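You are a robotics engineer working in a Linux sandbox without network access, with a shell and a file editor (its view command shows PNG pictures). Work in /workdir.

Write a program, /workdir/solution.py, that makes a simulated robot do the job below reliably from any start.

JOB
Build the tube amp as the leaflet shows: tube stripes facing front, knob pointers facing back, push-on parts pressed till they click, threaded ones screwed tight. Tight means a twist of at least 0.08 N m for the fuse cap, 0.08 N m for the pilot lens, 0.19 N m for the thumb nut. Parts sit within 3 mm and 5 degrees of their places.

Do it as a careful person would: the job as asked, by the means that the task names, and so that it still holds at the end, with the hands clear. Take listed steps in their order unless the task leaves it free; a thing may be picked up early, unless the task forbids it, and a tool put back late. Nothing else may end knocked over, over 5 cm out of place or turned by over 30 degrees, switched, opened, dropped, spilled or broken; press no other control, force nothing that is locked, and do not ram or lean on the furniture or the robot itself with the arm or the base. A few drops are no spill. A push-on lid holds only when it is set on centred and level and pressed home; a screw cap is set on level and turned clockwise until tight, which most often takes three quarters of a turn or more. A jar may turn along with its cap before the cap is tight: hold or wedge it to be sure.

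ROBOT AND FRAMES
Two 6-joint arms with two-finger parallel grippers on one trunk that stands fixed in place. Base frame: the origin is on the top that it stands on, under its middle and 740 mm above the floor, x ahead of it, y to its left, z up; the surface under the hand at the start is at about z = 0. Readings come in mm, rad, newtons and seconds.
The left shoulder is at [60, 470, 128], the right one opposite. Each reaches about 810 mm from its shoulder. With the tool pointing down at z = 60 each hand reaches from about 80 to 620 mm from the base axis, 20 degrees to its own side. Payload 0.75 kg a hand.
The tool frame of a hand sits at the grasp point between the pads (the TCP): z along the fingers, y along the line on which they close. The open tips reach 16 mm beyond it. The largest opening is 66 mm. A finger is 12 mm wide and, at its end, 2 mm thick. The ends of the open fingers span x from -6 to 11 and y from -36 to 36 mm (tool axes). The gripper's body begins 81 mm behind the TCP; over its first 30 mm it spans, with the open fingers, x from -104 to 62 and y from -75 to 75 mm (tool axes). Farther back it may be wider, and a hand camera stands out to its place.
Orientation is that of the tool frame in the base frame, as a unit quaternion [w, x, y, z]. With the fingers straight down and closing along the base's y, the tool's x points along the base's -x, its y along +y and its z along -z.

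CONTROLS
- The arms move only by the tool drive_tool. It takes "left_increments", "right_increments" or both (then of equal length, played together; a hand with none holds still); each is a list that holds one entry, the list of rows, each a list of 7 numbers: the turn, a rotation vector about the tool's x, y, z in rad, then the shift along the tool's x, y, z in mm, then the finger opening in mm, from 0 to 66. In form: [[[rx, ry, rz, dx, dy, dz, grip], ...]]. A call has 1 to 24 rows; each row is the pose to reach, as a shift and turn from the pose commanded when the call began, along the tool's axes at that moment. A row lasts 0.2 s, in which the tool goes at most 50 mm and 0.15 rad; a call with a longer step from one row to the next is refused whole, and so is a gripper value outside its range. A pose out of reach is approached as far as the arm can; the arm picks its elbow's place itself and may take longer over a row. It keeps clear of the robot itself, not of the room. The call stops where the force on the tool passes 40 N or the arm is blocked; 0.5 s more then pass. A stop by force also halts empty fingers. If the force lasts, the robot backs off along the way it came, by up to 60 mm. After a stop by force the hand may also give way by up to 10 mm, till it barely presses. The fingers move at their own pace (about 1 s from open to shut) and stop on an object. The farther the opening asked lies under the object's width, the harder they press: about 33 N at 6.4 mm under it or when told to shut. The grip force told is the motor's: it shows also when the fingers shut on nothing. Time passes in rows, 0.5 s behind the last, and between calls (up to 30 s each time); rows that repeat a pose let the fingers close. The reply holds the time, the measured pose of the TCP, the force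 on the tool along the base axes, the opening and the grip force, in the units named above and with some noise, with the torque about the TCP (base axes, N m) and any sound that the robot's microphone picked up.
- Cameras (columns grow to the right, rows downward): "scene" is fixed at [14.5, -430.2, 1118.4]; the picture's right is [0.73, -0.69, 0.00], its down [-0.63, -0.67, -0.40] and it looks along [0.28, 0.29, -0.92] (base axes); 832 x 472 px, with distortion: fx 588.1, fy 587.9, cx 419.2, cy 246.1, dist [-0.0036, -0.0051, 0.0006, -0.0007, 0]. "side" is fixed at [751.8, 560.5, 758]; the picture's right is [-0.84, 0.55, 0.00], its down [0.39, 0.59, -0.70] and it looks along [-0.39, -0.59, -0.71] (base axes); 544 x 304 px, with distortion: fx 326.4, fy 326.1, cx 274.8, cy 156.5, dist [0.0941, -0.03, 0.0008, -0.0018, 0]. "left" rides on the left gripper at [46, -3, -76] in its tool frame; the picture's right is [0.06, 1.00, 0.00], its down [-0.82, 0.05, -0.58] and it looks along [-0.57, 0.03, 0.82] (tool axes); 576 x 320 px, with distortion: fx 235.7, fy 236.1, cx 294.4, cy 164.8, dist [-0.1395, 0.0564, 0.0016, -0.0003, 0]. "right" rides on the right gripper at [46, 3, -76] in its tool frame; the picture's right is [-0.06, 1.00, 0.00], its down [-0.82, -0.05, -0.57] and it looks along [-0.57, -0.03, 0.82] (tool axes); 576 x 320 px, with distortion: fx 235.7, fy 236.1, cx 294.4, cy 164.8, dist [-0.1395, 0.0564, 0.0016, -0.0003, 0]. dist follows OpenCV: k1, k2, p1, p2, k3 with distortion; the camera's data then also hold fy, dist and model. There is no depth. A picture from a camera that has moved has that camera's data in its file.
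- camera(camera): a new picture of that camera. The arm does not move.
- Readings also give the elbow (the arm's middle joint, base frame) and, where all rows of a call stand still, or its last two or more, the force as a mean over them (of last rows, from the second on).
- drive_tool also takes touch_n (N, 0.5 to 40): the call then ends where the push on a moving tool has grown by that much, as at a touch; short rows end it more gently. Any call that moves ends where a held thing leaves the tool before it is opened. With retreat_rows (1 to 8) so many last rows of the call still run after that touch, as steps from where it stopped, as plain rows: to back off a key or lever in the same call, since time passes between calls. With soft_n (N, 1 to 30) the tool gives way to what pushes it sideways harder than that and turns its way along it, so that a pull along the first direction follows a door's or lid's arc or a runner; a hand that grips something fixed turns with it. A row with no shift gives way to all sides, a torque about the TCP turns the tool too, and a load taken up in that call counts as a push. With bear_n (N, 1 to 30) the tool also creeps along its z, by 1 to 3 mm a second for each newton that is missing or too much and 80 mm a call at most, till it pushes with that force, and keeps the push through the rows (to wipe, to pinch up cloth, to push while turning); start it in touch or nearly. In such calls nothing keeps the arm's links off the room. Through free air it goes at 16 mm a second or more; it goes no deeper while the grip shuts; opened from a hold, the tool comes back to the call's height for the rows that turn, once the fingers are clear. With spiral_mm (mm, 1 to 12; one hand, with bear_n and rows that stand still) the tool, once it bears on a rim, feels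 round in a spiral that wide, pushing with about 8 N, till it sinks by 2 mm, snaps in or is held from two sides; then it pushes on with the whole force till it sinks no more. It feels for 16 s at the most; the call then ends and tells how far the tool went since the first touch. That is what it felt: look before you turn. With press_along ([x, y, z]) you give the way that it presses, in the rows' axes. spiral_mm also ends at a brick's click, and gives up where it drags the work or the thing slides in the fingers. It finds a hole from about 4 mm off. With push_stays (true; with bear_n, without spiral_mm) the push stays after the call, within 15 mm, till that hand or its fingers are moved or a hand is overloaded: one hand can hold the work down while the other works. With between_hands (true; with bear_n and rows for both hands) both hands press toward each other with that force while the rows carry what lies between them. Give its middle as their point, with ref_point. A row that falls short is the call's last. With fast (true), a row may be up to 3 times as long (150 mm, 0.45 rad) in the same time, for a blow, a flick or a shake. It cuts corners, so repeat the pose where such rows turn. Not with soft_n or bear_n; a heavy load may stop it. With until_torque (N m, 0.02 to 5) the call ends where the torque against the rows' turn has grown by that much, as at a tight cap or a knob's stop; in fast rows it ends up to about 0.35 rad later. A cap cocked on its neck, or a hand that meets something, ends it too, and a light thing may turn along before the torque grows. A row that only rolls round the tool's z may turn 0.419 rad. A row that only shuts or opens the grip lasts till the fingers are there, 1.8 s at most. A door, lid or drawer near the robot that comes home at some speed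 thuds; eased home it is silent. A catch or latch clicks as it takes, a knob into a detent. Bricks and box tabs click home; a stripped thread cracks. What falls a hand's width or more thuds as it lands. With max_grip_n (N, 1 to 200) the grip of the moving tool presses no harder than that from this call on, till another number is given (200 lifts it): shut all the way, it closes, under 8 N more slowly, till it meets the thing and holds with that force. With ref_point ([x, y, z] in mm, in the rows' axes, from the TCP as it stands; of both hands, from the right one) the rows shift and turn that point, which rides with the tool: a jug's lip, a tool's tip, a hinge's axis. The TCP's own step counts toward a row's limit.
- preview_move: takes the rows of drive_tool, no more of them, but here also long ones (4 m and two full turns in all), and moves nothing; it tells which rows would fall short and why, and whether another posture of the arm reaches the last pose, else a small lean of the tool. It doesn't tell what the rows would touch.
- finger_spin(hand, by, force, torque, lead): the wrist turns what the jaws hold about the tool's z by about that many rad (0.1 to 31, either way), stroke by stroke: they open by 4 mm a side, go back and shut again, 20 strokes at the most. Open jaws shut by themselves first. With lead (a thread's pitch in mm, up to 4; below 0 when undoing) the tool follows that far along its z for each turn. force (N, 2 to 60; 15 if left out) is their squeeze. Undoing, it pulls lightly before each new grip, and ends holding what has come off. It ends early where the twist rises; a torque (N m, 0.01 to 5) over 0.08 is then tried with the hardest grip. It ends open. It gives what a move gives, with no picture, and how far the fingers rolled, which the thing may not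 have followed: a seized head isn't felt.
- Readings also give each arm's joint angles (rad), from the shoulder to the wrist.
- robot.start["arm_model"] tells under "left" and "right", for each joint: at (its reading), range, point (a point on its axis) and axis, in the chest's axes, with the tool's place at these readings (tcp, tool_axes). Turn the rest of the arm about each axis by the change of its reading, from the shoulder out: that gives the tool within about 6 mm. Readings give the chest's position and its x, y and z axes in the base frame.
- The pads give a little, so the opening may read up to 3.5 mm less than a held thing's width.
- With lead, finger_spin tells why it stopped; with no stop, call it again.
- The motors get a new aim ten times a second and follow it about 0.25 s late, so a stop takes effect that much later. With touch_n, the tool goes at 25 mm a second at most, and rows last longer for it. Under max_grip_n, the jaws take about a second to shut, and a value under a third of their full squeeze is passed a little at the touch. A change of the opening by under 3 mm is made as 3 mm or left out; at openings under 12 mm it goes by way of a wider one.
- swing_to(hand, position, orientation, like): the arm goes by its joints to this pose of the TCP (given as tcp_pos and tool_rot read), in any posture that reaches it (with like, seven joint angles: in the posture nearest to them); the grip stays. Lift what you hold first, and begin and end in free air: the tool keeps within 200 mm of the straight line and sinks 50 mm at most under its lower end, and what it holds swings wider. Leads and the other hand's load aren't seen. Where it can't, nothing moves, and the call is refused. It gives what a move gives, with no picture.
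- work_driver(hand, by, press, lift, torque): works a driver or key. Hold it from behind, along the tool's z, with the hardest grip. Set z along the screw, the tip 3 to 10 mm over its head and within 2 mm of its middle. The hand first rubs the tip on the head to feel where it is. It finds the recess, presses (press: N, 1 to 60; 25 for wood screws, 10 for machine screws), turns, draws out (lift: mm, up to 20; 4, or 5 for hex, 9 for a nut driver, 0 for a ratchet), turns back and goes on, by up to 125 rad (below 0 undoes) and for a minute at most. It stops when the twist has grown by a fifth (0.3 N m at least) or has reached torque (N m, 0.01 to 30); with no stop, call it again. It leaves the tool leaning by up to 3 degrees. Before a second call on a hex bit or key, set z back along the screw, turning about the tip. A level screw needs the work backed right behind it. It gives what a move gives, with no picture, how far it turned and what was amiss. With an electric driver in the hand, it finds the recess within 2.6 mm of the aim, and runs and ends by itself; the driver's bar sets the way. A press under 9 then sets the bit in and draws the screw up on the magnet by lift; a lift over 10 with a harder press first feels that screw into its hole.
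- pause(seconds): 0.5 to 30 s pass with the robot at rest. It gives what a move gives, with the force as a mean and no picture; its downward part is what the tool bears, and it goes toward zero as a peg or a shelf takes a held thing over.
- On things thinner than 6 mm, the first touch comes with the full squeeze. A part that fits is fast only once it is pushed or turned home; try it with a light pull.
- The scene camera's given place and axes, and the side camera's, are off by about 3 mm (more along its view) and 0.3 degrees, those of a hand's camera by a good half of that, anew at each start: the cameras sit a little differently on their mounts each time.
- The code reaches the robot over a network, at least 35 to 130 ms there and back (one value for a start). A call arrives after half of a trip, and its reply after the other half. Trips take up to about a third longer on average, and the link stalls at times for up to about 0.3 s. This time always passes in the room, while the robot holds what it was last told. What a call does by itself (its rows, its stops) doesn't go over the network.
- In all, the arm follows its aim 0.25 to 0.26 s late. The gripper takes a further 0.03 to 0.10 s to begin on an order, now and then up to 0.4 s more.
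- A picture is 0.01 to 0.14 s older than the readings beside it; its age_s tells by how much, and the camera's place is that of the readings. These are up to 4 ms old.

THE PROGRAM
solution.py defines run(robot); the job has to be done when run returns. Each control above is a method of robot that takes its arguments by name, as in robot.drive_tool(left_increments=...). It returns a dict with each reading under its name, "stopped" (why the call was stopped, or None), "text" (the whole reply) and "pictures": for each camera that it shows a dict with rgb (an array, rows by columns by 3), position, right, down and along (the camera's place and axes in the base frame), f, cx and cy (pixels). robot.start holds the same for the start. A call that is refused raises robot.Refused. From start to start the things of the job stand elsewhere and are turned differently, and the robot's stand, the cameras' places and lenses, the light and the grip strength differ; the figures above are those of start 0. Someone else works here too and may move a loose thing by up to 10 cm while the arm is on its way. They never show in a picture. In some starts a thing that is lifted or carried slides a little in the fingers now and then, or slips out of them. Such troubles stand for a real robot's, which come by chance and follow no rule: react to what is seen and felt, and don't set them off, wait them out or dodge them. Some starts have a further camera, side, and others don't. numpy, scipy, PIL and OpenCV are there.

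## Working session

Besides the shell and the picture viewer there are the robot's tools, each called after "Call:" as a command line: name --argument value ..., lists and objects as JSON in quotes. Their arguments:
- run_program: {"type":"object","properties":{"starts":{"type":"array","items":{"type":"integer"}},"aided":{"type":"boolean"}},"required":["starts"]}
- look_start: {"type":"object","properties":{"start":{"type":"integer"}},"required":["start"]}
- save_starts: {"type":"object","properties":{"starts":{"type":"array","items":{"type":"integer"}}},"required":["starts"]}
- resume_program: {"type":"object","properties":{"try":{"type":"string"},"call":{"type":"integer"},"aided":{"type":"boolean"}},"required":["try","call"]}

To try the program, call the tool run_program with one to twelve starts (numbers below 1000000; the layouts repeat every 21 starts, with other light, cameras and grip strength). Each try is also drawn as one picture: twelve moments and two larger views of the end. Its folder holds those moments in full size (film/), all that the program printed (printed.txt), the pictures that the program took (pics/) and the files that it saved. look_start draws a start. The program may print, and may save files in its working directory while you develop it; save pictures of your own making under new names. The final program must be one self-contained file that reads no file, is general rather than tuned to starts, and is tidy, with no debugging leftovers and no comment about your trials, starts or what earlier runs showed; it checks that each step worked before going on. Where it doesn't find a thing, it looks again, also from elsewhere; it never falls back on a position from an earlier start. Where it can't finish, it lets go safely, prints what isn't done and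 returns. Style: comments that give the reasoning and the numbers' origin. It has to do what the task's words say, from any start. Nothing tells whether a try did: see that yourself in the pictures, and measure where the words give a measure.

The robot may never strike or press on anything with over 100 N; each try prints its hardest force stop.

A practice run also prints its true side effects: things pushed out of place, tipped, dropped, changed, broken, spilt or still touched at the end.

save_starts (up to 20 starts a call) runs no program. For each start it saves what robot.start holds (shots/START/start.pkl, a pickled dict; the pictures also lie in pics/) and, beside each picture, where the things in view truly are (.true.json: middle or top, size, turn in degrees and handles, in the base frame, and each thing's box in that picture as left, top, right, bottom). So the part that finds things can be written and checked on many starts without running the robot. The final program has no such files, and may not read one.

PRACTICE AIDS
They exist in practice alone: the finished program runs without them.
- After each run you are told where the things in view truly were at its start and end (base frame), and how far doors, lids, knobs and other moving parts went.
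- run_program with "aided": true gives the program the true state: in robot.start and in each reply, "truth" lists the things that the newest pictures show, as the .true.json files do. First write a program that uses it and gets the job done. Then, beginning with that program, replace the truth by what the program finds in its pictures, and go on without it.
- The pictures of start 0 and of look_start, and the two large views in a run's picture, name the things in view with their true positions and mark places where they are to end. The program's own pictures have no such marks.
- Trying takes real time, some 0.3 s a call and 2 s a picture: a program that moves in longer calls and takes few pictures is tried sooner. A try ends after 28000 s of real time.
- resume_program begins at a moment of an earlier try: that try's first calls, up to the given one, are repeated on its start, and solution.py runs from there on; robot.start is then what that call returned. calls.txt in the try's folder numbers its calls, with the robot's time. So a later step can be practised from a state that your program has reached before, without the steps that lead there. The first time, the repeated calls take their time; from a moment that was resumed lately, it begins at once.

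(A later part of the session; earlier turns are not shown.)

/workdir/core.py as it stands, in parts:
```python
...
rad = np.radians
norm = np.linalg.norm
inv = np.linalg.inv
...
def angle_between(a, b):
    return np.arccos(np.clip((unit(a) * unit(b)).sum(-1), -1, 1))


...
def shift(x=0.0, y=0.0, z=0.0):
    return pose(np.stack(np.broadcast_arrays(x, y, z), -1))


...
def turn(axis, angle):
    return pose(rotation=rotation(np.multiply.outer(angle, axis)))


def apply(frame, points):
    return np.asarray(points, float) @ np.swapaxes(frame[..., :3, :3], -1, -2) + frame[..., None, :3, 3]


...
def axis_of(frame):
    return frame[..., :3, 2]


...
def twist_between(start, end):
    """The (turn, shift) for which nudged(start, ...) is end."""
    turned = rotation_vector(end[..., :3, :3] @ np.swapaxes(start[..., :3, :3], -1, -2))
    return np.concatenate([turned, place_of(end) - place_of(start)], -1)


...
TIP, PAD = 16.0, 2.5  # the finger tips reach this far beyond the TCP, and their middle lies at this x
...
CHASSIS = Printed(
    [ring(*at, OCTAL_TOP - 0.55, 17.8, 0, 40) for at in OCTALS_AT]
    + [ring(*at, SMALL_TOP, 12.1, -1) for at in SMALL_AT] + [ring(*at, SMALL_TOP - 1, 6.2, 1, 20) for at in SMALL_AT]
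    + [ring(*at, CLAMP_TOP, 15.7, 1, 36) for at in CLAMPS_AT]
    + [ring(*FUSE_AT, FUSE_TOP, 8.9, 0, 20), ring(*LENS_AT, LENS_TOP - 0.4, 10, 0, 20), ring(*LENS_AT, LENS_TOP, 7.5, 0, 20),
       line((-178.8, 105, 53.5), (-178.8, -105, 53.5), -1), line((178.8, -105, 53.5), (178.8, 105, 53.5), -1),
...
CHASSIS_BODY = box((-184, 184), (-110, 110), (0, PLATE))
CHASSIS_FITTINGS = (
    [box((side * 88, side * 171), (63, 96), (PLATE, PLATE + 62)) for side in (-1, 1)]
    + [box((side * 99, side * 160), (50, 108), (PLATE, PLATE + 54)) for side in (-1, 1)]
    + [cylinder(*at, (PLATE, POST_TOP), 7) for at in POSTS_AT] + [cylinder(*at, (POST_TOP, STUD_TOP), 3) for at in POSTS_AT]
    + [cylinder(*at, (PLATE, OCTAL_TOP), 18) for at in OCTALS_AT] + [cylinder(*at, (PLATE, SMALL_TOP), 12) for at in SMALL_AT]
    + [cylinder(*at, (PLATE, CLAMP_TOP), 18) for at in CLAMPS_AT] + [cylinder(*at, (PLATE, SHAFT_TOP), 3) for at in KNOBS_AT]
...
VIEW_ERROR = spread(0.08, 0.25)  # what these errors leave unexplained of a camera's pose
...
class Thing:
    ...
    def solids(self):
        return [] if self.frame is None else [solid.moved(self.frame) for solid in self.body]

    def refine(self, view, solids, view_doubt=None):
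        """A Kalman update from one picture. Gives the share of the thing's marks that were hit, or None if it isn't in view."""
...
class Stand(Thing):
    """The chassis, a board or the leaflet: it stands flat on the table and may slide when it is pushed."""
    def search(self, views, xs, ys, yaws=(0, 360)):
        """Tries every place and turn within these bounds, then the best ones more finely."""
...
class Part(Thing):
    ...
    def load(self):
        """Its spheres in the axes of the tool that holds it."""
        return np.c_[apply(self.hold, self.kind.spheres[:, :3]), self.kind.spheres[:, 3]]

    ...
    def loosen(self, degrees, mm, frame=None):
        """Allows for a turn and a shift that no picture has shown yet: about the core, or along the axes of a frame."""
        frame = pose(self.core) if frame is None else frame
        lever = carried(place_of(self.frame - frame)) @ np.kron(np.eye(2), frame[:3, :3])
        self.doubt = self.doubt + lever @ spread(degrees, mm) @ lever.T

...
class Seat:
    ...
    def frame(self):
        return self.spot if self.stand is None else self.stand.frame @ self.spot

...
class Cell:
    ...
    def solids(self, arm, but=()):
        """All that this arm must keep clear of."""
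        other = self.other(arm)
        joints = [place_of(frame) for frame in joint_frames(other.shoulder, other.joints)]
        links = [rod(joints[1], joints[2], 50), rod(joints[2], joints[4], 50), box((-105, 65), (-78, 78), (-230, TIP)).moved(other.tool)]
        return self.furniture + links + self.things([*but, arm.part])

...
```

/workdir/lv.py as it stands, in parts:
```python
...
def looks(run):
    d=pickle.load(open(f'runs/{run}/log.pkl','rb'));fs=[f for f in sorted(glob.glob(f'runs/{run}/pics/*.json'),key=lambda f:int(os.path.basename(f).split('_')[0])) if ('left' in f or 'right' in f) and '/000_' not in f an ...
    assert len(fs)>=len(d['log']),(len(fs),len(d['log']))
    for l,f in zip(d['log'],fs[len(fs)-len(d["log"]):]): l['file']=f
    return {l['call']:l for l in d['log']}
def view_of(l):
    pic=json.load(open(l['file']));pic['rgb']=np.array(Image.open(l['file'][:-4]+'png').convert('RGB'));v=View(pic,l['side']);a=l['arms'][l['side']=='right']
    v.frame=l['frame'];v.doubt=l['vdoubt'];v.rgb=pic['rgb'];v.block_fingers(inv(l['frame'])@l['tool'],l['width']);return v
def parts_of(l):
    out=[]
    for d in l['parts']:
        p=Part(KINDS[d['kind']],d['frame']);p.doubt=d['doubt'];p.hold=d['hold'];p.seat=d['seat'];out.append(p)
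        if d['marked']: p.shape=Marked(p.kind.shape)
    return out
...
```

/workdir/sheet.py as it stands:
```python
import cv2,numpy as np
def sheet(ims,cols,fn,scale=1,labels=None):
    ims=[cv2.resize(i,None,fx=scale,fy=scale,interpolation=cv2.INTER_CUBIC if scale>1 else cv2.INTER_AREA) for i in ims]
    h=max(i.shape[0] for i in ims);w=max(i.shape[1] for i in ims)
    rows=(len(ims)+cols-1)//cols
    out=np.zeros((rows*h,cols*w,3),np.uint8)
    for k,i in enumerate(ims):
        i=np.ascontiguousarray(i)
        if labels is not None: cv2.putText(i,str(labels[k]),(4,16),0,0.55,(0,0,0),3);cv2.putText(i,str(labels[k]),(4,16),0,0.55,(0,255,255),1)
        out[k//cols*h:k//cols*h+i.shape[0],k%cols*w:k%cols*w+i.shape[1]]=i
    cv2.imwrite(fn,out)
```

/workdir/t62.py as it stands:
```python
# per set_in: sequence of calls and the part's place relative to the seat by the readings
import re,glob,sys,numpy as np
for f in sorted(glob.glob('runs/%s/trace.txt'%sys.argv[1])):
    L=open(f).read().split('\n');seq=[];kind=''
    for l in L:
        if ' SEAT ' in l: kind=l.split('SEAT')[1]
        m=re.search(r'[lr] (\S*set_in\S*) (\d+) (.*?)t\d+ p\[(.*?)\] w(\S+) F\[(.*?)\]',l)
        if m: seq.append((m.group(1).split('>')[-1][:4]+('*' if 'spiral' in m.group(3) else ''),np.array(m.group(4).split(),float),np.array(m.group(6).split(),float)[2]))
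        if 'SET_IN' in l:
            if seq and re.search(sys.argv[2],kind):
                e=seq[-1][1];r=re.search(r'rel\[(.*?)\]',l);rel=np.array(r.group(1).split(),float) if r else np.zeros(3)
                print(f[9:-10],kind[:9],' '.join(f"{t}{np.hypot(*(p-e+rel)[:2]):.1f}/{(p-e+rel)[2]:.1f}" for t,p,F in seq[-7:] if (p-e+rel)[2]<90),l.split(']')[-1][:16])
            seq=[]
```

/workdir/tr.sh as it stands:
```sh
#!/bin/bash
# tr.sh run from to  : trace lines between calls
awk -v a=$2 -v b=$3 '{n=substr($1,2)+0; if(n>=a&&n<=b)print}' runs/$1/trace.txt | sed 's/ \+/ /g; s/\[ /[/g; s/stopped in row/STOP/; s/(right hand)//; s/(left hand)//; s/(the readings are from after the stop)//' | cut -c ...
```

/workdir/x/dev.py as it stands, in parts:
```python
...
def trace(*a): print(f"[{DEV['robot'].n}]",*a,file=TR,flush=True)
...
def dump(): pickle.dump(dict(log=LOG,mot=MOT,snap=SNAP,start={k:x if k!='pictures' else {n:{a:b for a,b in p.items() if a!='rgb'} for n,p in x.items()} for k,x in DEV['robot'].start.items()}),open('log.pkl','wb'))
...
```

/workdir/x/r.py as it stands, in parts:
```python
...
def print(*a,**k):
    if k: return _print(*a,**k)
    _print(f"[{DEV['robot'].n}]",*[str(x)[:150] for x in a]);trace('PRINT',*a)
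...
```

```bash
cd /workdir && for k in fuse pilot small shield capac "power|rect" guard nut; do echo == $k; python3 t62.py "03[23]_start*" "$k" | sed 's/trav[^ ]* //; s/sett[^ ]* sett[^ ]* //; s/sett[^ ]* sett/sett/' | cut -c1-150 | grep -v "move[^ ]* move[^ ]* set_[^ ]*  tilt" | head -14; done
```

```text
== fuse
start1  0 fuse c move2.2/0.8 move1.5/-2.1  tilt0.2 yaw0
start15  0 fuse c move2.2/5.5 move2.1/-0.4  tilt0.1 yaw8
start15  0 fuse c sett0.4/23.7 move0.9/20.1 set_0.2/14.4 move0.3/3.7 set_0.2/3.7  tilt0.4 yaw160
start16  0 fuse c set_5.7/8.0 feel*13.8/-13.2 move5.9/-12.9 set_5.4/-13.8 feel*5.3/-14.0 rela4.8/-14.0 move0.0/0.0  SET_IN TROUBLE 
start16  0 fuse c trav3.6/15.3 move1.6/2.0 move1.5/0.8  tilt0.3 yaw0
start16  0 fuse c set_1.3/6.1 feel*7.1/-15.4 move5.1/-15.7 set_4.7/-16.0 feel*3.7/-15.6 rela3.6/-15.6 move0.0/0.0  SET_IN TROUBLE 
start16  0 fuse c trav3.7/63.0 trav4.5/22.6 move4.0/7.2 move2.8/0.3  tilt0.1 yaw0
start16  0 fuse c move1.1/1.2 move1.4/0.0  tilt0.2 yaw-21
start16  0 fuse c move0.4/5.8 move0.4/0.8  tilt0.2 yaw-24
start3  0 fuse c move1.6/10.8 move1.0/0.0  tilt0.5 yaw2
start3  0 fuse c sett0.7/23.0 move1.0/21.9 set_1.9/11.9 move1.4/4.7 set_1.3/4.6  tilt0.3 yaw180
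start9  0 fuse c move1.7/-0.7 move0.8/-1.0  tilt0.4 yaw10
start11  0 fuse c trav2.5/18.8 move0.8/4.3 move0.9/0.0  tilt0.4 yaw-6
start11  0 fuse c move2.2/3.5 move0.6/-0.6  tilt0.3 yaw-8
== pilot
start1  1 pilot  sett0.4/13.0 sett0.5/11.3 move0.6/3.7 set_0.6/3.7  tilt0.1 yaw10
start15  1 pilot  sett1.7/11.0 move1.3/5.6 set_1.4/4.2 set_1.4/3.0  tilt0.3 yaw-140
start16  1 pilot  sett0.2/11.0 move1.0/6.8 set_0.9/3.6 set_0.9/3.5  tilt0.2 yaw150
start6  1 pilot  trav1.0/14.6 move1.2/3.7 move0.6/-0.1  tilt0.2 yaw4
start6  1 pilot  trav1.2/21.6 sett1.2/8.9 move1.1/7.5 set_0.7/4.7 set_0.6/4.5  tilt0.3 yaw120
start10  1 pilot  sett0.9/7.3 sett0.4/10.2 move0.9/4.2 set_0.7/2.9  tilt0.2 yaw-70
start2  1 pilot  trav1.2/15.1 move1.1/2.6 move0.8/-0.5  tilt0.3 yaw3
start2  1 pilot  trav0.8/21.1 sett1.3/10.1 move0.8/6.5 set_1.3/4.6 set_1.2/4.3  tilt0.3 yaw140
start5  1 pilot  trav0.5/15.8 move0.9/6.7 set_2.4/3.7 set_2.5/3.6  tilt0.3 yaw-140
start9  1 pilot  move1.0/1.5 move1.1/-1.1  tilt0.2 yaw4
start9  1 pilot  sett1.0/10.7 move2.1/9.3 set_1.6/7.9 feel*0.7/2.5 set_0.7/2.4  tilt0.3 yaw-100
== small
start1  6 small  sett0.4/9.4 move1.1/5.9 set_1.0/4.8 feel*2.1/-0.2 set_2.3/-0.2  tilt0.3 yaw80
start15  5 small  move0.7/7.4 set_0.8/3.9 move1.4/0.5 set_0.4/0.4  tilt0.3 yaw-100
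start15  6 small  sett1.6/15.2 sett0.3/5.2 move1.6/1.7 set_1.1/0.9  tilt0.6 yaw-140
start15  7 small  sett1.7/7.8 move1.0/0.9 set_0.9/0.7  tilt0.3 yaw-80
start16  5 small  sett0.9/11.8 move1.9/7.6 set_0.9/3.5 move0.9/1.4 set_1.1/0.3  tilt0.5 yaw110
start16  6 small  move1.0/1.9 set_1.0/0.4  tilt0.3 yaw-20
start16  7 small  sett1.6/7.8 sett1.1/5.0 move0.9/1.2 set_1.1/1.2  tilt0.1 yaw-160
start3  5 small  sett0.6/9.6 move0.3/4.2 set_0.2/3.6 move0.2/3.7 set_0.2/1.2  tilt0.2 yaw150
start3  6 small  sett1.7/13.4 sett1.3/8.1 move1.0/1.7 set_0.7/0.5  tilt0.1 yaw110
start3  7 small  sett1.4/9.0 move1.8/1.9 set_1.3/0.8  tilt0.5 yaw-170
start6  5 small  trav1.8/22.2 sett0.7/8.7 move0.2/2.0 set_0.9/1.1  tilt0.1 yaw-130
start6  6 small  sett1.0/8.8 move1.3/5.7 set_0.3/2.3 move0.8/2.3 set_0.5/2.1  tilt0.5 yaw20
start10  5 small  sett1.3/8.3 move0.7/4.6 set_1.3/0.8 set_1.4/0.5  tilt0.4 yaw100
start10  6 small  sett1.0/9.0 move0.9/4.5 set_0.9/4.3 feel*1.8/-0.3 set_1.8/-0.3  tilt0.4 yaw-170
== shield
start1  9 shield move1.1/49.6 move2.0/10.8 sett0.1/10.2 move0.2/10.0 set_1.0/9.7 feel*1.3/2.6 set_0.8/2.4  tilt1.0 yaw-160
start15  9 shield set_1.6/48.0 move1.0/12.7 sett0.8/12.2 move1.6/8.8 set_1.8/8.4 feel*2.4/-1.0 set_2.2/-1.1  tilt0.6 yaw0
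start15  9 shield move1.1/3.4 move0.4/-0.7  tilt0.4 yaw-107
start15  9 shield sett1.0/31.5 sett0.4/27.9 move0.4/23.3 move0.0/0.0  SET_IN TROUBLE 
start15  9 shield move3.8/-0.6 move1.4/-2.2  tilt0.2 yaw-0
start15  9 shield move1.4/3.8 move0.1/1.0  tilt0.4 yaw1
start15  9 shield sett0.4/8.8 sett0.2/8.8 move0.4/8.8 move0.0/0.0  SET_IN TROUBLE 
start15  9 shield move1.4/2.0 move0.2/-1.0  tilt0.4 yaw-0
start15  9 shield move1.0/4.3 move0.8/0.5  tilt0.6 yaw2
start15  9 shield sett0.3/32.0 move0.3/28.5 set_0.4/22.8 move0.0/0.0  SET_IN TROUBLE 
start15  9 shield trav3.3/18.0 move0.7/5.3 move1.0/-2.4  tilt0.3 yaw0
start15  9 shield sett1.3/7.9 sett1.4/7.7 sett1.4/7.8 sett0.0/0.0  SET_IN TROUBLE 
start15  9 shield trav1.7/19.3 move0.8/6.8 move0.7/0.5  tilt0.3 yaw0
start15  9 shield sett1.3/3.3 sett0.6/3.1 sett0.7/2.6 move0.0/0.0  SET_IN TROUBLE 
== capac
start1  12 capac move1.9/11.9 set_2.1/11.4 feel*0.9/2.8 move1.1/5.7 set_0.6/2.5  tilt0.3 yaw80
start3  11 capac move1.8/11.4 set_1.2/11.5 feel*2.2/2.3 move1.4/2.5 set_0.6/1.8  tilt0.5 yaw110
start3  12 capac trav2.7/17.1 move1.6/4.8 move0.6/-0.9  tilt0.2 yaw-14
start3  12 capac sett0.3/15.1 move1.1/10.8 set_1.0/5.7 move1.0/1.0 set_1.0/0.8  tilt0.2 yaw-140
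start6  11 capac move1.5/11.7 set_1.8/9.3 move0.3/9.5 set_0.4/9.3 feel*0.7/1.7  tilt0.4 yaw-20
start6  12 capac move1.4/5.0 move1.1/0.2  tilt0.4 yaw-4
start6  12 capac sett0.4/13.6 move0.6/10.6 set_0.9/10.7 feel*1.6/1.6 set_0.6/1.4  tilt0.1 yaw0
start10  11 capac move2.1/4.3 move1.5/0.4  tilt0.4 yaw9
start10  11 capac sett1.6/15.6 move2.5/11.4 set_1.1/8.9 move1.0/3.6 set_1.3/0.3  tilt0.3 yaw-150
start10  12 capac sett0.6/14.4 move1.1/9.8 set_0.4/9.1 move1.3/2.1 set_0.4/1.6  tilt0.4 yaw-120
start2  11 capac sett0.9/14.3 move0.6/12.1 set_1.2/11.1 feel*0.1/1.9 set_0.8/1.8  tilt0.3 yaw-10
start2  12 capac move1.6/2.2 move0.5/0.6  tilt0.2 yaw-127
start2  12 capac sett1.5/16.0 move0.5/10.2 set_0.4/6.6 move0.3/2.2 set_0.7/1.6  tilt0.5 yaw-10
start5  11 capac sett0.7/16.0 move0.4/12.4 set_0.8/9.2 move0.9/2.6 set_0.9/-0.5  tilt0.3 yaw-130
== power|rect
start1  15 recti sett1.1/17.8 move1.4/14.0 set_1.4/11.2 move2.0/2.3 set_1.7/0.1  tilt0.2 yaw0
start1  15 recti sett3.9/18.0 move5.3/14.9 set_5.2/14.9 feel*5.3/1.5 move2.7/3.6 set_2.7/1.0  tilt0.8 yaw-180
start3  14 power sett0.7/17.7 move0.7/12.5 set_0.6/9.9 move0.6/1.1 set_0.5/-0.6  tilt0.2 yaw0
start6  13 power sett0.7/18.1 move2.1/15.9 set_0.5/9.8 move0.7/0.5 set_0.7/0.5  tilt0.1 yaw0
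start10  13 power sett0.5/18.0 move0.4/13.1 set_0.9/10.3 move1.0/0.2 set_1.0/0.1  tilt0.3 yaw0
start10  15 recti move0.4/16.9 set_0.1/6.6 move0.8/0.4 set_0.0/0.4  tilt0.3 yaw0
start2  13 power sett0.3/16.0 move1.2/11.5 set_0.5/5.6 move0.7/0.1 set_0.7/0.2  tilt0.3 yaw0
start2  14 power sett1.2/18.8 move0.9/12.5 set_0.8/3.7 move1.1/1.0 set_0.4/0.9  tilt0.4 yaw-0
start2  15 recti sett0.9/16.9 move2.3/12.7 set_1.5/7.6 move1.3/1.1 set_0.9/1.1  tilt0.3 yaw0
start5  14 power sett2.1/16.3 move1.1/12.1 set_0.9/10.6 move0.3/2.5 set_0.3/0.4  tilt0.1 yaw-180
start5  14 power sett0.7/16.4 move2.6/11.8 set_0.3/5.4 move0.9/0.4 set_0.6/0.3  tilt0.5 yaw-0
start9  13 power sett0.4/16.1 move0.5/14.9 set_0.7/4.6 move0.3/1.8 set_0.4/1.5  tilt0.2 yaw170
start9  14 power sett0.6/17.4 move0.7/18.9 set_1.1/3.5 move1.6/-0.1 set_0.9/-0.1  tilt0.4 yaw0
== guard
start6  16 guard sett0.6/21.8 move0.7/20.3 set_0.9/13.5 move1.2/-0.4 set_1.0/-0.3  tilt0.3 yaw-180
start10  16 guard sett0.9/24.7 move1.1/18.7 set_1.1/15.7 move0.6/-0.5 set_0.2/-0.6  tilt0.3 yaw0
start9  16 guard sett0.7/22.8 move0.1/20.5 set_0.6/17.3 move0.6/1.5 set_0.5/1.5  tilt0.9 yaw-180
== nut
start1  17 thumb sett0.4/14.5 move1.3/10.9 set_1.1/10.5 feel*1.2/3.8 set_0.9/3.0  tilt0.3 yaw-110
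start1  18 thumb sett1.1/15.9 move0.5/11.8 set_0.5/11.7 feel*1.6/3.9 set_1.6/3.8  tilt0.4 yaw-110
start3  17 thumb trav3.9/21.0 sett1.6/14.9 move1.3/10.5 set_1.6/10.4 feel*3.2/3.1 set_2.9/2.8  tilt0.7 yaw-21
start3  18 thumb move1.6/9.7 set_1.7/6.2 move2.0/5.0 set_2.1/5.0  tilt0.6 yaw-130
start6  17 thumb move0.6/11.8 set_1.1/12.0 feel*2.3/5.0 move2.1/5.0 set_1.7/5.4  tilt0.8 yaw-120
start6  18 thumb sett1.8/14.8 move1.7/12.8 set_1.6/12.8 feel*0.8/6.8 move0.7/6.7 set_0.8/6.6 feel*1.1/5.0  tilt2.7 yaw138
start10  17 thumb move1.0/11.0 set_1.0/5.4 move1.0/5.4 set_0.9/5.3  tilt0.9 yaw-70
start10  18 thumb sett1.8/15.4 move0.9/10.9 set_1.8/11.3 feel*1.7/4.1 set_1.6/4.0  tilt0.5 yaw150
start2  17 thumb sett0.6/14.0 move0.5/11.5 set_1.3/12.5 feel*1.7/6.0 move1.7/6.1 set_1.8/6.1 feel*2.1/4.7  tilt0.8 yaw111
start2  18 thumb feel*0.6/6.3 rela0.7/6.4 move1.6/15.8 move0.4/6.4 move0.4/6.4 set_0.4/6.2 feel*0.7/5.1  tilt2.1 yaw171
start5  17 thumb sett1.0/15.1 move0.4/9.6 set_0.4/8.6 move1.0/5.1 set_1.0/4.9  tilt0.7 yaw70
start5  18 thumb sett0.4/13.5 move1.5/11.6 set_0.5/11.6 feel*2.8/3.8 set_2.6/3.8  tilt0.9 yaw-161
start9  17 thumb sett0.6/21.5 move2.0/6.1 move2.1/6.0 set_2.0/6.0 feel*2.0/4.5  tilt1.1 yaw-49
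start9  18 thumb move0.1/11.6 set_0.1/11.6 feel*2.2/5.2 move2.0/5.0 set_2.0/5.0  tilt0.7 yaw80
```

```bash
cd /workdir && cat > t63.py <<'E'
# sightings of held parts: big moves or errors
import re,glob,sys,numpy as np
Z=[]
for f in sorted(glob.glob('runs/%s/trace.txt'%sys.argv[1])):
    L=open(f).read().split('\n');kind='';last=''
    for l in L:
        if ' SEAT ' in l: kind=l.split('SEAT')[1]
        if re.search(r'\]     [lr] ',l): last=l
        m=re.search(r'SIGHT (\w+) (\S+) moved \[(.*?)\]',l)
        if m and 'set_in' in last:
            mv=np.array(m.group(3).split(),float);t=re.search(r'TRUE-est \[(.*?)\] tilt (\d+)/(\d+)',l)
            e=np.array(t.group(1).split(),float) if t else np.zeros(3)
            if t: Z.append(e)
            if m.group(1)=='False' or np.abs(mv[3:]).max()>2.5 or np.abs(mv[:2]).max()>2.5 or abs(e[2])>2.6: print(f[5:-10],kind[:9],re.sub(' +',' ',l)[:130])
Z=np.array(Z);print(len(Z),np.median(Z,0),np.percentile(np.abs(Z),[50,90,97],axis=0))
E
python3 t63.py "033_start*"; python3 t63.py "032_start[136]"; ./tr.sh 033_start9 652 664 170
```

```text
033_start10  2 knob [305] SIGHT True 0.94 moved [-0.1 -0.2 2. -0.7 0.7 1. ] TRUE-est [ 0.9 -2.5 5.1] tilt 1/0 yaw 4
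033_start2  10 shiel [614] SIGHT True 0.97 moved [ 0.2 -3.8 0.6 3.6 -0. 0.5] TRUE-est [-1.1 -0.4 0.4] tilt 4/4
033_start2  15 recti [846] SIGHT True 0.78 moved [-0.6 -2.3 2.9 3.2 -0.8 0.6] TRUE-est [-1.1 -0.4 -0.7] tilt 2/2 yaw 0
033_start7  0 fuse c [141] SIGHT False 0.43 moved [0. 0. 0. 0. 0. 0.] 
033_start9  12 capac [728] SIGHT True 0.81 moved [-2.4 -0.3 0.7 0.3 -3.3 0.5] TRUE-est [-1.1 3.3 0.5] tilt 1/2
033_start9  12 capac [746] SIGHT True 0.73 moved [ 0.8 0.2 -2.5 -0.2 0.3 1.6] TRUE-est [-1.5 3.1 4.5] tilt 6/1
033_start9  12 capac [759] SIGHT True 0.72 moved [ 1.7 0.3 -0.7 -0.1 1.4 1.6] TRUE-est [-0.7 2.3 5. ] tilt 7/2
033_start9  16 guard [949] SIGHT True 0.95 moved [ 0.1 -0.2 0.4 -1.7 -0.9 -2.1] TRUE-est [ 1.5 1.4 -5.2] tilt 0/1 yaw 0
033_start9  16 guard [954] SIGHT True 0.95 moved [ 0. 0. 0. 0.2 -0.1 -1.1] TRUE-est [ 1.4 2.1 -4.2] tilt 0/0 yaw -0
033_start9  16 guard [972] SIGHT True 0.98 moved [-0.6 4.3 0.3 0.2 -0. -0.3] TRUE-est [-0.2 1.1 -1.6] tilt 6/5 yaw 1
155 [-0.3  0.   0.4] [[0.7   0.9   0.6  ]
 [1.8   2.1   1.3  ]
 [2.238 2.5   3.146]]
032_start6  12 capac [718] SIGHT True 0.81 moved [ 1.8 -3.2 -0.2 -0.2 0.3 -4.3] TRUE-est [-2.1 -0.7 -1.4] tilt 86/86
032_start6  12 capac [738] SIGHT False 0.00 moved [0. 0. 0. 0. 0. 0.] TRUE-est [-0.4 1. 0.1] tilt 1/2
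032_start6  12 capac [743] SIGHT False 0.00 moved [0. 0. 0. 0. 0. 0.] TRUE-est [-0.8 1.6 0.4] tilt 1/0
112 [-0.25  0.6   0.2 ] [[0.7   0.7   0.5  ]
 [1.29  1.6   1.1  ]
 [1.5   2.334 1.4  ]]
[652] l look_from_best>travel 20 t1410 p[-166.5 -275.7 78.7] w38.6 F[10.2 -7.2 -0.9] Tz-0.02/0.09 
[653] l look_from_best>travel 15 t1413 p[-136.3 -284.9 81.3] w38.6 F[7.4 -8. -1.3] Tz-0.03/0.11 
[654] look l 
[654] EXAMINE capacitor v2 [163, 14, 100]
[654] INSPECT capacitor@[428. 267. 21.] ax[99. -14. 0.] TRUE-est [-2.8 1.7 0.7] tilt 90/90
[654] PLAN capacitor left cost 1.9 tilt 45/45 at [-1.8 -0.2 39.8] to seat stroke 0.3
[655] l grip>travel 18 t1419 p[-177.3 -286. 59.1] w38.6 F[-15.8 6.4 -1.1] Tz-0.03/0.03 
[656] look l 
[656] SIGHT True 0.92 moved [0. 0.2 -0.5 -0.5 0.5 -0.2] TRUE-est [-2.3 1.5 1.1] tilt 90/90
[657] l grip>move_to 1 t1420 p[-176.9 -285.4 52.6] w38.6 F[-2.6 2. 1.5] Tz0.00/0.05 
[658] l grip>move_to 5 t1422 p[-176.8 -286.4 27.1] w38.6 F[3.7 -0.7 4.8] Tz0.02/-0.02 
[659] l grip>set_fingers 1 t1423 p[-176.3 -286.7 25.6] w26.7 F[-4.3 1.3 4.2] Tz-0.03/0.13 
[660] l pick>move_to 4 t1424 p[-174. -286.5 38.1] w26.7 F[-1.6 0.8 -5.6] Tz-0.02/0.02 
[661] l set_in>travel 20 t1426 p[-176.6 -284.9 133. ] w0.0 F[1.1 -0.2 1.7] Tz-0.00/0.00 STOP 4 : the held thing left the tool
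[661] SET_IN TROUBLE the left arm was stopped on its way: STOP 4 : the held thing left the tool; the commanded pose is now the measured one
[661] FILL TROUBLE the left arm was stopped on its way: STOP 4 : the held thing left the tool; the commanded pose is now the measured one
[661] PRINT Trouble: the left arm was stopped on its way: STOP 4 : the held thing left the tool; the commanded pose is now the measured one.
[662] l empty_hands>relax 1 t1427 p[-177.3 -284. 132.7] w0.0 F[0. -0.5 -3. ] Tz-0.02/0.07 
[663] l park>travel 20 t1432 p[-8.9 -617. 309.4] w0.0 F[6.1 2.3 6.8] Tz-0.00/-0.01 
[664] l park>travel 2 t1433 p[3.2 -619.8 307. ] w0.0 F[5.8 2.7 6.7] Tz0.02/-0.04 
```

```bash
cd /workdir && cat lv.py; cat dv.py; sed -n '/^class Fit/,$p' src/c_view.py | head -150
```

```text
# lv.py run call [call...] : pictures of looks with the model drawn in
import sys,json,pickle,os
from dv import *
from sheet import sheet
from PIL import Image
def looks(run):
    d=pickle.load(open(f'runs/{run}/log.pkl','rb'));fs=[f for f in sorted(glob.glob(f'runs/{run}/pics/*.json'),key=lambda f:int(os.path.basename(f).split('_')[0])) if ('left' in f or 'right' in f) and '/000_' not in f and 'true' not in f]
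    assert len(fs)>=len(d['log']),(len(fs),len(d['log']))
    for l,f in zip(d['log'],fs[len(fs)-len(d["log"]):]): l['file']=f
    return {l['call']:l for l in d['log']}
def view_of(l):
    pic=json.load(open(l['file']));pic['rgb']=np.array(Image.open(l['file'][:-4]+'png').convert('RGB'));v=View(pic,l['side']);a=l['arms'][l['side']=='right']
    v.frame=l['frame'];v.doubt=l['vdoubt'];v.rgb=pic['rgb'];v.block_fingers(inv(l['frame'])@l['tool'],l['width']);return v
def parts_of(l):
    out=[]
    for d in l['parts']:
        p=Part(KINDS[d['kind']],d['frame']);p.doubt=d['doubt'];p.hold=d['hold'];p.seat=d['seat'];out.append(p)
        if d['marked']: p.shape=Marked(p.kind.shape)
    return out
def draw(l,k=2,half=None,over=True):
    v=view_of(l);im=canvas(v,k);P=parts_of(l)
    if over:
        for p in P:
            if norm(p.core-v.eye)<330: e,_=p.shape.marks(apply(inv(p.frame),[v.eye])[0]);mark(im,v,apply(p.frame,e[:,:3]),(0,255,0),k,r=0 if k<3 else 1)
        f=l['stands'][0][0];mark(im,v,apply(f,CHASSIS.edges[:,:3]),(0,255,255),k,r=0)
    if half: im=crop(im,v,l['tool'][:3,3]+10*l['tool'][:3,2] if not isinstance(half,tuple) else half[1],half if not isinstance(half,tuple) else half[0],k)
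    return im
if __name__=='__main__':
    L=looks(sys.argv[1]);half=int(sys.argv[2]);cs=[int(a) for a in sys.argv[3:]];k=3 if half and half<70 else 2 if half else 1
    sheet([draw(L[c],k if half else 2,half) for c in cs],min(len(cs),4 if half else 2),'v/a.png',1 if half else .7,[str(c) for c in cs])
# offline drawing helpers
from core import *
import pickle,time,glob
from sheet import sheet
np.set_printoptions(precision=2,suppress=True,linewidth=170)
def _u(): pass
def canvas(v,k=2,g=.7): return cv2.resize((255*(v.rgb[...,::-1]/255)**g).astype(np.uint8),None,fx=k,fy=k,interpolation=cv2.INTER_CUBIC)
def mark(im,v,P,c=(0,255,0),k=2,r=1):
    for u in v.project(np.atleast_2d(P)[:,:3]):
        if r: cv2.circle(im,tuple(((u+.5)*k-.5).round().astype(int)),r,c,-1)
        else:
            x,y=((u+.5)*k-.5).round().astype(int)
            if 0<=y<im.shape[0] and 0<=x<im.shape[1]: im[y,x]=c
def wire(s):
    h=s.half
    if s.round: P=np.vstack([ring(0,0,z,h[0],0,40)[:,:3] for z in(-h[2],h[2])])
    else:
        P=[]
        for a in range(3):
            for sg in itertools.product((-1,1),repeat=2):
                t=np.linspace(-1,1,int(h[a]/1.5)+2);P.append(np.insert(np.tile(sg,(len(t),1)).astype(float),a,t,1)*h)
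        P=np.vstack(P)
    return apply(s.frame,P)
def crop(im,v,P,half,k=2):
    u=(v.project(np.atleast_2d(P))[0]*k).astype(int);h=int(half*k)
    return np.pad(im,((h,h),(h,h),(0,0)))[max(u[1],0):max(u[1],0)+2*h,max(u[0],0):max(u[0],0)+2*h]
def readpose(l,h):
    q=l[h+'_tool_rot'];return pose(l[h+'_tcp_pos'],Rotation.from_quat([*q[1:],q[0]]).as_matrix())
class Fit:
    frame: np.ndarray
    information: np.ndarray  # what the picture alone tells on the frame's twist
    hits: int  # marks that lie on the picture's own
    share: float

    def alone(self, prior, covariance):
        """Takes the prior out of the fit again. Gives the twist that the picture alone speaks for, and its covariance."""
        noise = inv(self.information + 1e-3 * inv(covariance))
        return noise @ (self.information + inv(covariance)) @ twist_between(prior, self.frame), noise


def fit(view, shape, prior, covariance, solids=()):
    """Moves a shape from its prior pose till its edges and dots meet the picture's. None if too little of it is in view."""
    def visible(frame):
        edges, dots = shape.marks(apply(inv(frame), [view.eye])[0])
        places = apply(frame, dots)
        near = norm(places - view.eye, axis=1) < 1.25 * view.focal[0]  # farther dots are under 2 px
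        return edges[view.sees(apply(frame, edges[:, :3]), solids)], dots[near & view.sees(places, solids)]

    def cameras(frame, twists):
        return inv(nudged(frame, twists)) @ view.frame

    weight, (edges, dots) = inv(covariance), visible(prior)
    if len(edges) < 20:
        return None

    # The less is known, the more poses are drawn from the prior; each is also slid across the picture.
    some = edges[::1 + len(edges) // 200]
    draws = np.random.default_rng(0).multivariate_normal(np.zeros(6), covariance, 300)
    blur = np.median(np.std(view.project(some[:, :3], cameras(prior, draws[:30])), axis=0).max(-1))
    draws = np.vstack([np.zeros(6), draws[:int(np.clip(blur ** 2, 0, 300))]])
    reach = int(np.clip(2 * blur, 4, 12)) // 2 * 2
    slides, starts = np.mgrid[-reach:reach + 1:2, -reach:reach + 1:2].reshape(2, -1).T, []
    for draw, uv, across in zip(draws, *view.normals(some, cameras(prior, draws))):
        score = view.agreement(view.slopes(1.3), uv + slides[:, None], across, some[:, 6]).mean(-1)
        starts.append((score.max(), nudged(prior, draw), uv + slides[score.argmax()]))

    fits = []
    for _, frame, wanted in sorted(starts, key=lambda start: -start[0])[:4]:
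        step, _ = robust_step(lambda d: (wanted - view.project(some[:, :3], cameras(frame, d))).reshape(len(d), -1),
                              6, twist_between(prior, frame), weight, 1e3)
        frame = nudged(frame, step)
        for reach in (4, 3, 2, 2):
            edges, dots = visible(frame)
            if len(edges) < 20:
                break
            on_edge, edge_uv, across = view.find_edges(moved_edges(frame, edges), reach)
            on_dot, dot_uv = view.find_dots(apply(frame, dots), min(reach, 3)) if len(dots) else ([], np.zeros((0, 2)))

            def residuals(d):
                frames = cameras(frame, d)
                return np.hstack([((edge_uv - view.project(edges[on_edge, :3], frames)) * across).sum(-1),
                                  1.5 * (dot_uv - view.project(dots[on_dot], frames)).reshape(len(d), -1)])
            for _ in range(3):
                step, information = robust_step(residuals, 6, twist_between(prior, frame), weight, 0.3 * reach)
                frame = nudged(frame, step)
        else:
            hits = int((np.abs(residuals(np.zeros((1, 6)))) < 0.8).sum())
            fits.append(Fit(frame, information, hits, hits / (len(edges) + 2 * len(dots))))
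    return max(fits, key=lambda found: found.hits, default=None)
```

```bash
cd /workdir && cat > t64.py <<'E'
# held-part sightings under tight and wide priors
from lv import *
import copy
TN={'tube shield':'shield','filter capacitor':'capacitor','power tube':'power tube','rectifier tube':'rectifier','small tube':'small tube','amp knob':'knob','tube guard':'guard'}
out=[]
for run in sys.argv[1:]:
    L=looks(run);tc=None
    for c,l in L.items():
        T=l['truth'] or [];tc=([t for t in T if t['name']=='amp chassis'] or [tc])[0]
        if 'check_hold' not in l['tag']: continue
        v=view_of(l);row=[]
        for deg,mm in (((.2,.7,.2),(.4,.2,.4)),((.2,3.5,.2),(3,.2,3))):
            P=parts_of(l);p=[q for q in P if q.hold is not None][0];p.doubt=p.doubt.copy()
            ch=Stand(CHASSIS,[CHASSIS_BODY,*CHASSIS_FITTINGS],l['stands'][0][0]);S=ch.solids()+[s for q in P if q is not p for s in q.solids()]
            f0=p.frame;p.loosen(deg,mm,l['tool']@shift(PAD,0,8));sh=p.refine(v,S,VIEW_ERROR) or 0
            g=ch.frame@inv(shift(*tc['centre'][:2])@turn(Z,rad(tc['yaw']))@shift(0,1));f=inv(g)@p.frame
            mid=apply(f,[[0,0,p.kind.height/2]])[0];ts=sorted([t for t in T if TN.get(t['name'])==p.kind.name],key=lambda t:norm(mid-t['centre']))
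            ok=ts and norm(mid-ts[0]['centre'])<20
            d=inv(l['tool']@shift(PAD,0,8));tw=twist_between(d@f0@inv(d@f0),d@p.frame@inv(d@f0))
            row+=[sh,*((ts[0]['centre']-mid) if ok else [np.nan]*3),ts[0]['tilt']-np.degrees(angle_between(axis_of(f),Z)) if ok else np.nan,np.degrees(tw[1]),tw[3],tw[5]]
        out.append((run,c,p.kind.name,np.array(row)))
pickle.dump(out,open('/tmp/t64.pkl','wb'))
E
python3 t64.py 033_start{2,5,9,10} 032_start{1,3,6}; python3 - <<'E'
import pickle,numpy as np
np.set_printoptions(precision=1,suppress=True,linewidth=170)
o=pickle.load(open('/tmp/t64.pkl','rb'));A=np.array([r[3] for r in o])
for k in sorted(set(r[2] for r in o)):
    B=np.array([r[3] for r in o if r[2]==k]);print(k,len(B),'tight z,tilt',np.nanpercentile(np.abs(B[:,3:5]),[50,90],axis=0).T.ravel(),'wide',np.nanpercentile(np.abs(B[:,11:13]),[50,90],axis=0).T.ravel(),'move',np.percentile(np.abs(B[:,13:]-B[:,5:8]),90,axis=0))
for r in o:
    a=r[3]
    if np.abs(a[13:]-a[5:8]).max()>2.0 or a[8]-a[0]>.08: print(r[0][4:],r[1],r[2][:6],int(100*a[0]),a[1:5],a[5:8],'|',int(100*a[8]),a[9:13],a[13:])
E
```

```text
capacitor 36 tight z,tilt [0.7 1.6 0.5 1.7] wide [1.3 3.3 0.8 3.3] move [4.5 2.8 3. ]
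fuse cap 20 tight z,tilt [nan nan nan nan] wide [nan nan nan nan] move [8.  1.1 1.7]
guard 16 tight z,tilt [0.7 3.4 0.3 0.6] wide [0.6 0.9 0.3 0.6] move [0.  1.3 2.7]
knob 44 tight z,tilt [0.7 1.3 0.6 1.2] wide [1.3 2.7 0.8 1.9] move [1.  0.9 1.7]
pilot lens 19 tight z,tilt [nan nan nan nan] wide [nan nan nan nan] move [3.4 1.4 1.9]
power tube 35 tight z,tilt [0.8 1.5 0.5 1.4] wide [0.7 1.7 0.8 2.6] move [2.6 1.5 1.6]
rectifier 24 tight z,tilt [0.7 1.  0.7 1.6] wide [0.6 1.5 0.8 3. ] move [3.1 1.7 1.7]
shield 70 tight z,tilt [0.4 0.8 0.5 1. ] wide [0.3 0.8 0.4 0.9] move [1.1 0.5 0.8]
small tube 42 tight z,tilt [0.4 0.9 0.6 1. ] wide [0.5 1.1 0.6 1.3] move [2.1 0.9 1.3]
thumb nut 32 tight z,tilt [nan nan nan nan] wide [nan nan nan nan] move [1.5 0.4 0.9]
start2 267 pilot  95 [nan nan nan nan] [-0.2  0.1  0.2] | 96 [nan nan nan nan] [-3.  -0.   0.3]
start2 269 pilot  97 [nan nan nan nan] [-0.2  0.   0.1] | 73 [nan nan nan nan] [-2.9 -4.6  6.3]
start2 451 small  66 [-1.8 -1.2  0.5  0.7] [ 0.4 -0.9 -0.4] | 51 [ 1.4  1.4 -1.1 -5.5] [ 6.6  2.8 -3. ]
start2 654 capaci 65 [-1.3  0.9  0.6 -1.2] [-2.   0.   0.3] | 60 [-1.2  1.8  0.1  0.4] [ 0.5 -1.5  1. ]
start2 681 capaci 58 [-0.9  1.  -0.2 -0.5] [-0.5 -0.2 -0. ] | 54 [-0.3  2.7  1.5  0.3] [ 0.5 -0.9  2.1]
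start2 704 capaci 81 [-1.1  0.6 -0.7 -0.7] [ 1.2 -0.8  0.1] | 76 [-0.8 -1.2  1.7 -1.8] [ 2.3 -2.2  3. ]
start2 708 capaci 85 [-1.1 -0.2 -0.7  0.7] [ 0.2 -0.3  0.3] | 83 [-0.9 -1.9  1.7 -0.3] [ 1.2 -1.5  3.1]
start5 558 shield 86 [ 0.7 -0.7 -0.1 -0.4] [-0.3 -0.2 -0.1] | 94 [-1.2 -0.7 -8.  -5.1] [ 5.2 -5.3 -6.2]
start5 636 capaci 75 [ 0.6 -0.3  0.7 -1. ] [1.  1.  0.5] | 77 [ 1.3  1.6  3.2 -0.2] [-0.1  1.3  3.7]
start5 638 capaci 69 [0.3 0.1 2.  0.4] [-0.4  0.4  0.6] | 67 [ 1.2  2.3  4.7 -1.6] [-2.5  0.7  4.2]
start5 718 power  61 [ 0.2 -1.9  0.8 -0.3] [ 0.2  0.  -0.1] | 60 [ 0.8 -1.5  1.1 -2. ] [ 2.2 -0.6  0.3]
start5 776 rectif 57 [-0.  -0.6  0.2  0.6] [-0.5  0.1 -0.1] | 54 [-2.1  1.1  0.6 -0.6] [-1.6 -1.9  0.8]
start9 157 fuse c 78 [nan nan nan nan] [0.6 0.4 0.3] | 74 [nan nan nan nan] [-7.2 -1.3  1.5]
start9 267 pilot  51 [nan nan nan nan] [ 0.4 -0.2  0.1] | 54 [nan nan nan nan] [-0.4 -2.2  3.1]
start9 448 knob 94 [-0.8 -0.1  1.3 -0.5] [ 0.3 -0.6  0.1] | 93 [-1.7  0.7  3.5 -1.4] [ 1.4 -1.8  2.3]
start9 731 capaci 75 [-1.1  3.6  1.   0.3] [-1.7  0.5 -0. ] | 90 [-1.   3.   1.4 -1.3] [ 3.2 -0.5  1.4]
start9 746 capaci 73 [-1.5  3.1  4.5  5.1] [ 0.8 -1.5 -0.8] | 89 [-1.4  3.   2.3  1.7] [ 4.2 -4.1 -1.5]
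start9 759 capaci 71 [-0.7  2.3  5.   5. ] [ 1.7 -1.4 -0.9] | 91 [-0.7  2.9  1.3 -0.6] [ 7.3 -6.1 -1.6]
start9 796 power  75 [-2.3  2.1 -0.4 -0. ] [ 0.  -0.4 -0.1] | 71 [-1.5  2.3  1.2 -2.5] [ 2.5 -2.   1.6]
start9 799 power  82 [-2.2  2.1  0.2 -0.4] [ 0.3 -0.2 -0.2] | 64 [-3.7  1.8  1.7 -5.5] [ 5.6 -0.6  1.5]
start9 893 rectif 76 [-1.3  2.1  0.1 -0.1] [ 0.1 -1.4 -0.4] | 60 [-1.7  1.2  1.4 -3.2] [ 3.1 -2.4  0.9]
start9 895 rectif 74 [-0.5  2.5 -0.4 -0.3] [ 0.2 -0.3 -0. ] | 70 [-0.7  2.   0.9 -3.3] [ 3.4 -0.9  1.2]
start9 920 rectif 65 [-0.6  1.1  0.8  1.4] [-1.4  0.  -0. ] | 63 [ 0.   1.  -0.1  2.2] [ 0.9 -0.1 -0.9]
start9 949 guard 94 [ 1.5  1.4 -5.2 -0.6] [-0.2  1.8  2.1] | 93 [ 0.1  1.2 -1.1 -0.6] [-0.2  0.3  6.2]
start9 954 guard 94 [ 1.4  2.1 -4.2 -0.3] [ 0.  -0.1  1.1] | 95 [-0.1  1.8 -0.9 -0.3] [ 0.  -1.6  4.4]
start9 964 guard 93 [ 1.   1.9 -2.5  0.4] [ 0.2 -0.4  0.7] | 93 [-0.   1.7 -0.4  0.4] [ 0.2 -1.4  2.8]
start10 217 pilot  70 [nan nan nan nan] [1.2 1.3 0.4] | 75 [nan nan nan nan] [5.4 1.7 0.5]
start10 290 knob 91 [-0.3 -1.8  1.7 -0.8] [0.8 0.2 0.4] | 93 [ 2.  -4.7  6.6 -6.7] [-6.7 -2.8  5.4]
start10 305 knob 93 [ 0.9 -2.5  5.1  0.6] [ 0.2 -1.1 -1. ] | 93 [ 0.8 -2.3  3.   0.4] [ 0.6 -1.  -3.1]
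start10 363 knob 97 [-0.2 -2.1  1.5 -0.4] [0.5 0.1 0.1] | 97 [ 2.7 -3.8  5.4 -7.5] [-7.4 -2.6  3.9]
start10 428 small  65 [ 0.2  0.1 -0.2 -0.1] [-0.   0.1  0.1] | 63 [-0.1 -0.4 -0.3 -4.4] [-5.9  1.7 -0.8]
start10 431 small  67 [ 0.5  0.8 -0.2 -0.5] [-0.1 -0.   0.1] | 60 [ 1.6  2.5  2.4 -2.6] [-2.3  0.   3.2]
start10 452 small  65 [ 0.2 -2.   0.9 -0.8] [-2.1  0.3  0.2] | 67 [ 0.2  1.2  1.4 -1.9] [ 2.4 -2.1  2.3]
start10 457 small  63 [-0.2 -1.2  0.9  1.4] [-0.6 -0.   0.1] | 69 [-0.2  1.5  1.7 -0.7] [-2.6 -2.1  2. ]
start10 616 capaci 82 [ 2.8  1.3  0.7 -0.9] [-0.9  0.3  0.5] | 66 [ 6.1 -0.6  3.1  1.5] [ 1.4 -3.5  2.9]
start10 634 capaci 69 [ 2.   0.3  0.8 -0.9] [ 0.6  0.2 -0. ] | 67 [ 4.   2.   4.4 -3.3] [-3.3  1.1  4.5]
start10 668 capaci 78 [ 1.9  0.8 -0.7 -0. ] [0.9 0.4 0.3] | 70 [ 2.6  2.2 -0.3 -1.4] [-2.5  0.8  0.6]
start10 670 capaci 77 [ 2.6  1.3 -0.7  0.5] [ 0.2 -0.   0.4] | 65 [ 3.7  3.3 -0.5 -3.5] [-4.5  0.2  0.6]
start10 705 power  71 [ 1.7  0.7 -0.6 -0.2] [-0.2 -1.7 -0.5] | 55 [ 2.  -0.8  0.9 -2.6] [ 2.6 -3.6  1. ]
start10 707 power  72 [ 2.2 -0.1 -1.6 -0.1] [ 0.4 -0.5 -0.1] | 65 [ 2.4 -1.2  0.2 -2.6] [ 3.1 -2.   1.6]
start10 731 power  62 [-0.  -0.1  0.4  0.4] [-0.1 -0.3  0.2] | 61 [2.8 2.8 2.4 0.2] [-0.1 -3.6  3.1]
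start10 796 rectif 57 [-0.2 -0.9 -0.   1.2] [-1.1 -0.1  0.1] | 54 [-2.2  0.4  0.7 -1.4] [-3.7 -1.2  1.3]
start1 485 small  72 [-0.1  1.6 -0.4  0.8] [-0.  -0.1  0.1] | 65 [-0.6  2.7  0.6 -1.2] [ 2.4 -1.   1.4]
start1 562 shield 84 [ 0.5 -0.8  0.2  2.9] [ 0.5 -1.6 -0. ] | 81 [ 0.3 -0.2 -0.1 -0.4] [ 4.1 -2.2  0.3]
start1 565 shield 80 [ 0.3 -0.9 -0.7  2.8] [ 0.4 -0.4  0.1] | 91 [ 0.3 -0.4 -0.6 -1.2] [ 4.4 -0.7  0.4]
start1 643 shield 77 [0.4 0.3 0.8 2. ] [ 1.1 -0.2 -0.3] | 88 [-0.4  0.5  0.4 -2.8] [ 6.1 -0.5 -0.1]
start1 683 capaci 62 [-1.4  1.6 -1.3  0.9] [ 0.2 -0.7 -0.3] | 76 [-3.7  3.8 -1.4 -8.7] [10.4 -1.9 -1.6]
start1 709 capaci 88 [ 0.7  1.8 -0.  -0.2] [-0.4 -0.1  0.1] | 84 [ 1.   4.1 -3.3 -0.8] [ 0.2 -4.2  0.5]
start1 711 capaci 86 [ 0.5  2.2 -0.6  0.2] [-0.6 -0.2  0.1] | 80 [ 0.7  4.  -3.2 -0.9] [-1.7 -3.2  0.1]
start1 887 rectif 91 [-0.3  1.   0.2  0.7] [ 0.4 -0.4 -0.4] | 62 [-3.7  1.7  4.7 -8.7] [-9.  -2.8  3.8]
start1 889 rectif 94 [0.  0.7 0.1 0.7] [ 0.2 -0.1 -0.2] | 83 [-0.3  0.5  4.3 -1.8] [-2.9 -1.4  3.9]
start1 1000 thumb  82 [nan nan nan nan] [ 0.4 -0.  -0.3] | 92 [nan nan nan nan] [ 1.6  0.3 -1.2]
start3 298 pilot  85 [nan nan nan nan] [-1.7 -0.5 -0.1] | 95 [nan nan nan nan] [-4.9 -1.1  0.6]
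start3 801 capaci 84 [-1.   0.5 -0.7  0.7] [1.6 1.  0.6] | 84 [-1.4 -0.3  1.8  0.6] [1.7 0.8 3.2]
start3 803 capaci 83 [ 0.  -0.3 -0.6  1.8] [-0.   0.2  0.4] | 92 [-0.4 -0.9  1.3  1.9] [ 0.1 -0.   2.4]
start6 142 fuse c 92 [nan nan nan nan] [-0.6 -0.6 -0.2] | 100 [nan nan nan nan] [ 9.8 -2.   3.5]
start6 144 fuse c 94 [nan nan nan nan] [-0.2 -0.2  0.1] | 100 [nan nan nan nan] [10.2 -1.3  3.6]
start6 284 pilot  100 [nan nan nan nan] [-0.3  0.8  0.8] | 100 [nan nan nan nan] [-3.1  0.2  2.2]
start6 286 pilot  100 [nan nan nan nan] [-0.3  0.   0.4] | 90 [nan nan nan nan] [ 9.1 -0.2  1.7]
start6 671 capaci 75 [-1.4  1.4 -1.8 -0.1] [ 0.9 -1.8 -0.2] | 80 [-0.7  3.1  1.1 -3.4] [ 4.2 -1.8  3.8]
start6 687 capaci 56 [-0.7  0.7 -0.3  6.4] [ 0.9 -0.1  1.1] | 68 [-0.   3.6  1.4  3.3] [-3.3  0.   3.9]
start6 718 capaci 80 [-2.1 -0.7 -1.4 -0.3] [ 3.7 -0.3  0.1] | 80 [-0.3  0.4  0.6 -1.4] [ 2.5 -2.4  2.6]
start6 777 power  68 [-0.7 -0.4  0.5  0.5] [ 0.3 -0.1 -0.2] | 66 [-0.7  0.3  0.5 -2.9] [ 3.9 -1.5  0.2]
numpy/lib/_nanfunctions_impl.py:1617: RuntimeWarning: All-NaN slice encountered
  return fnb._ureduce(a,
```

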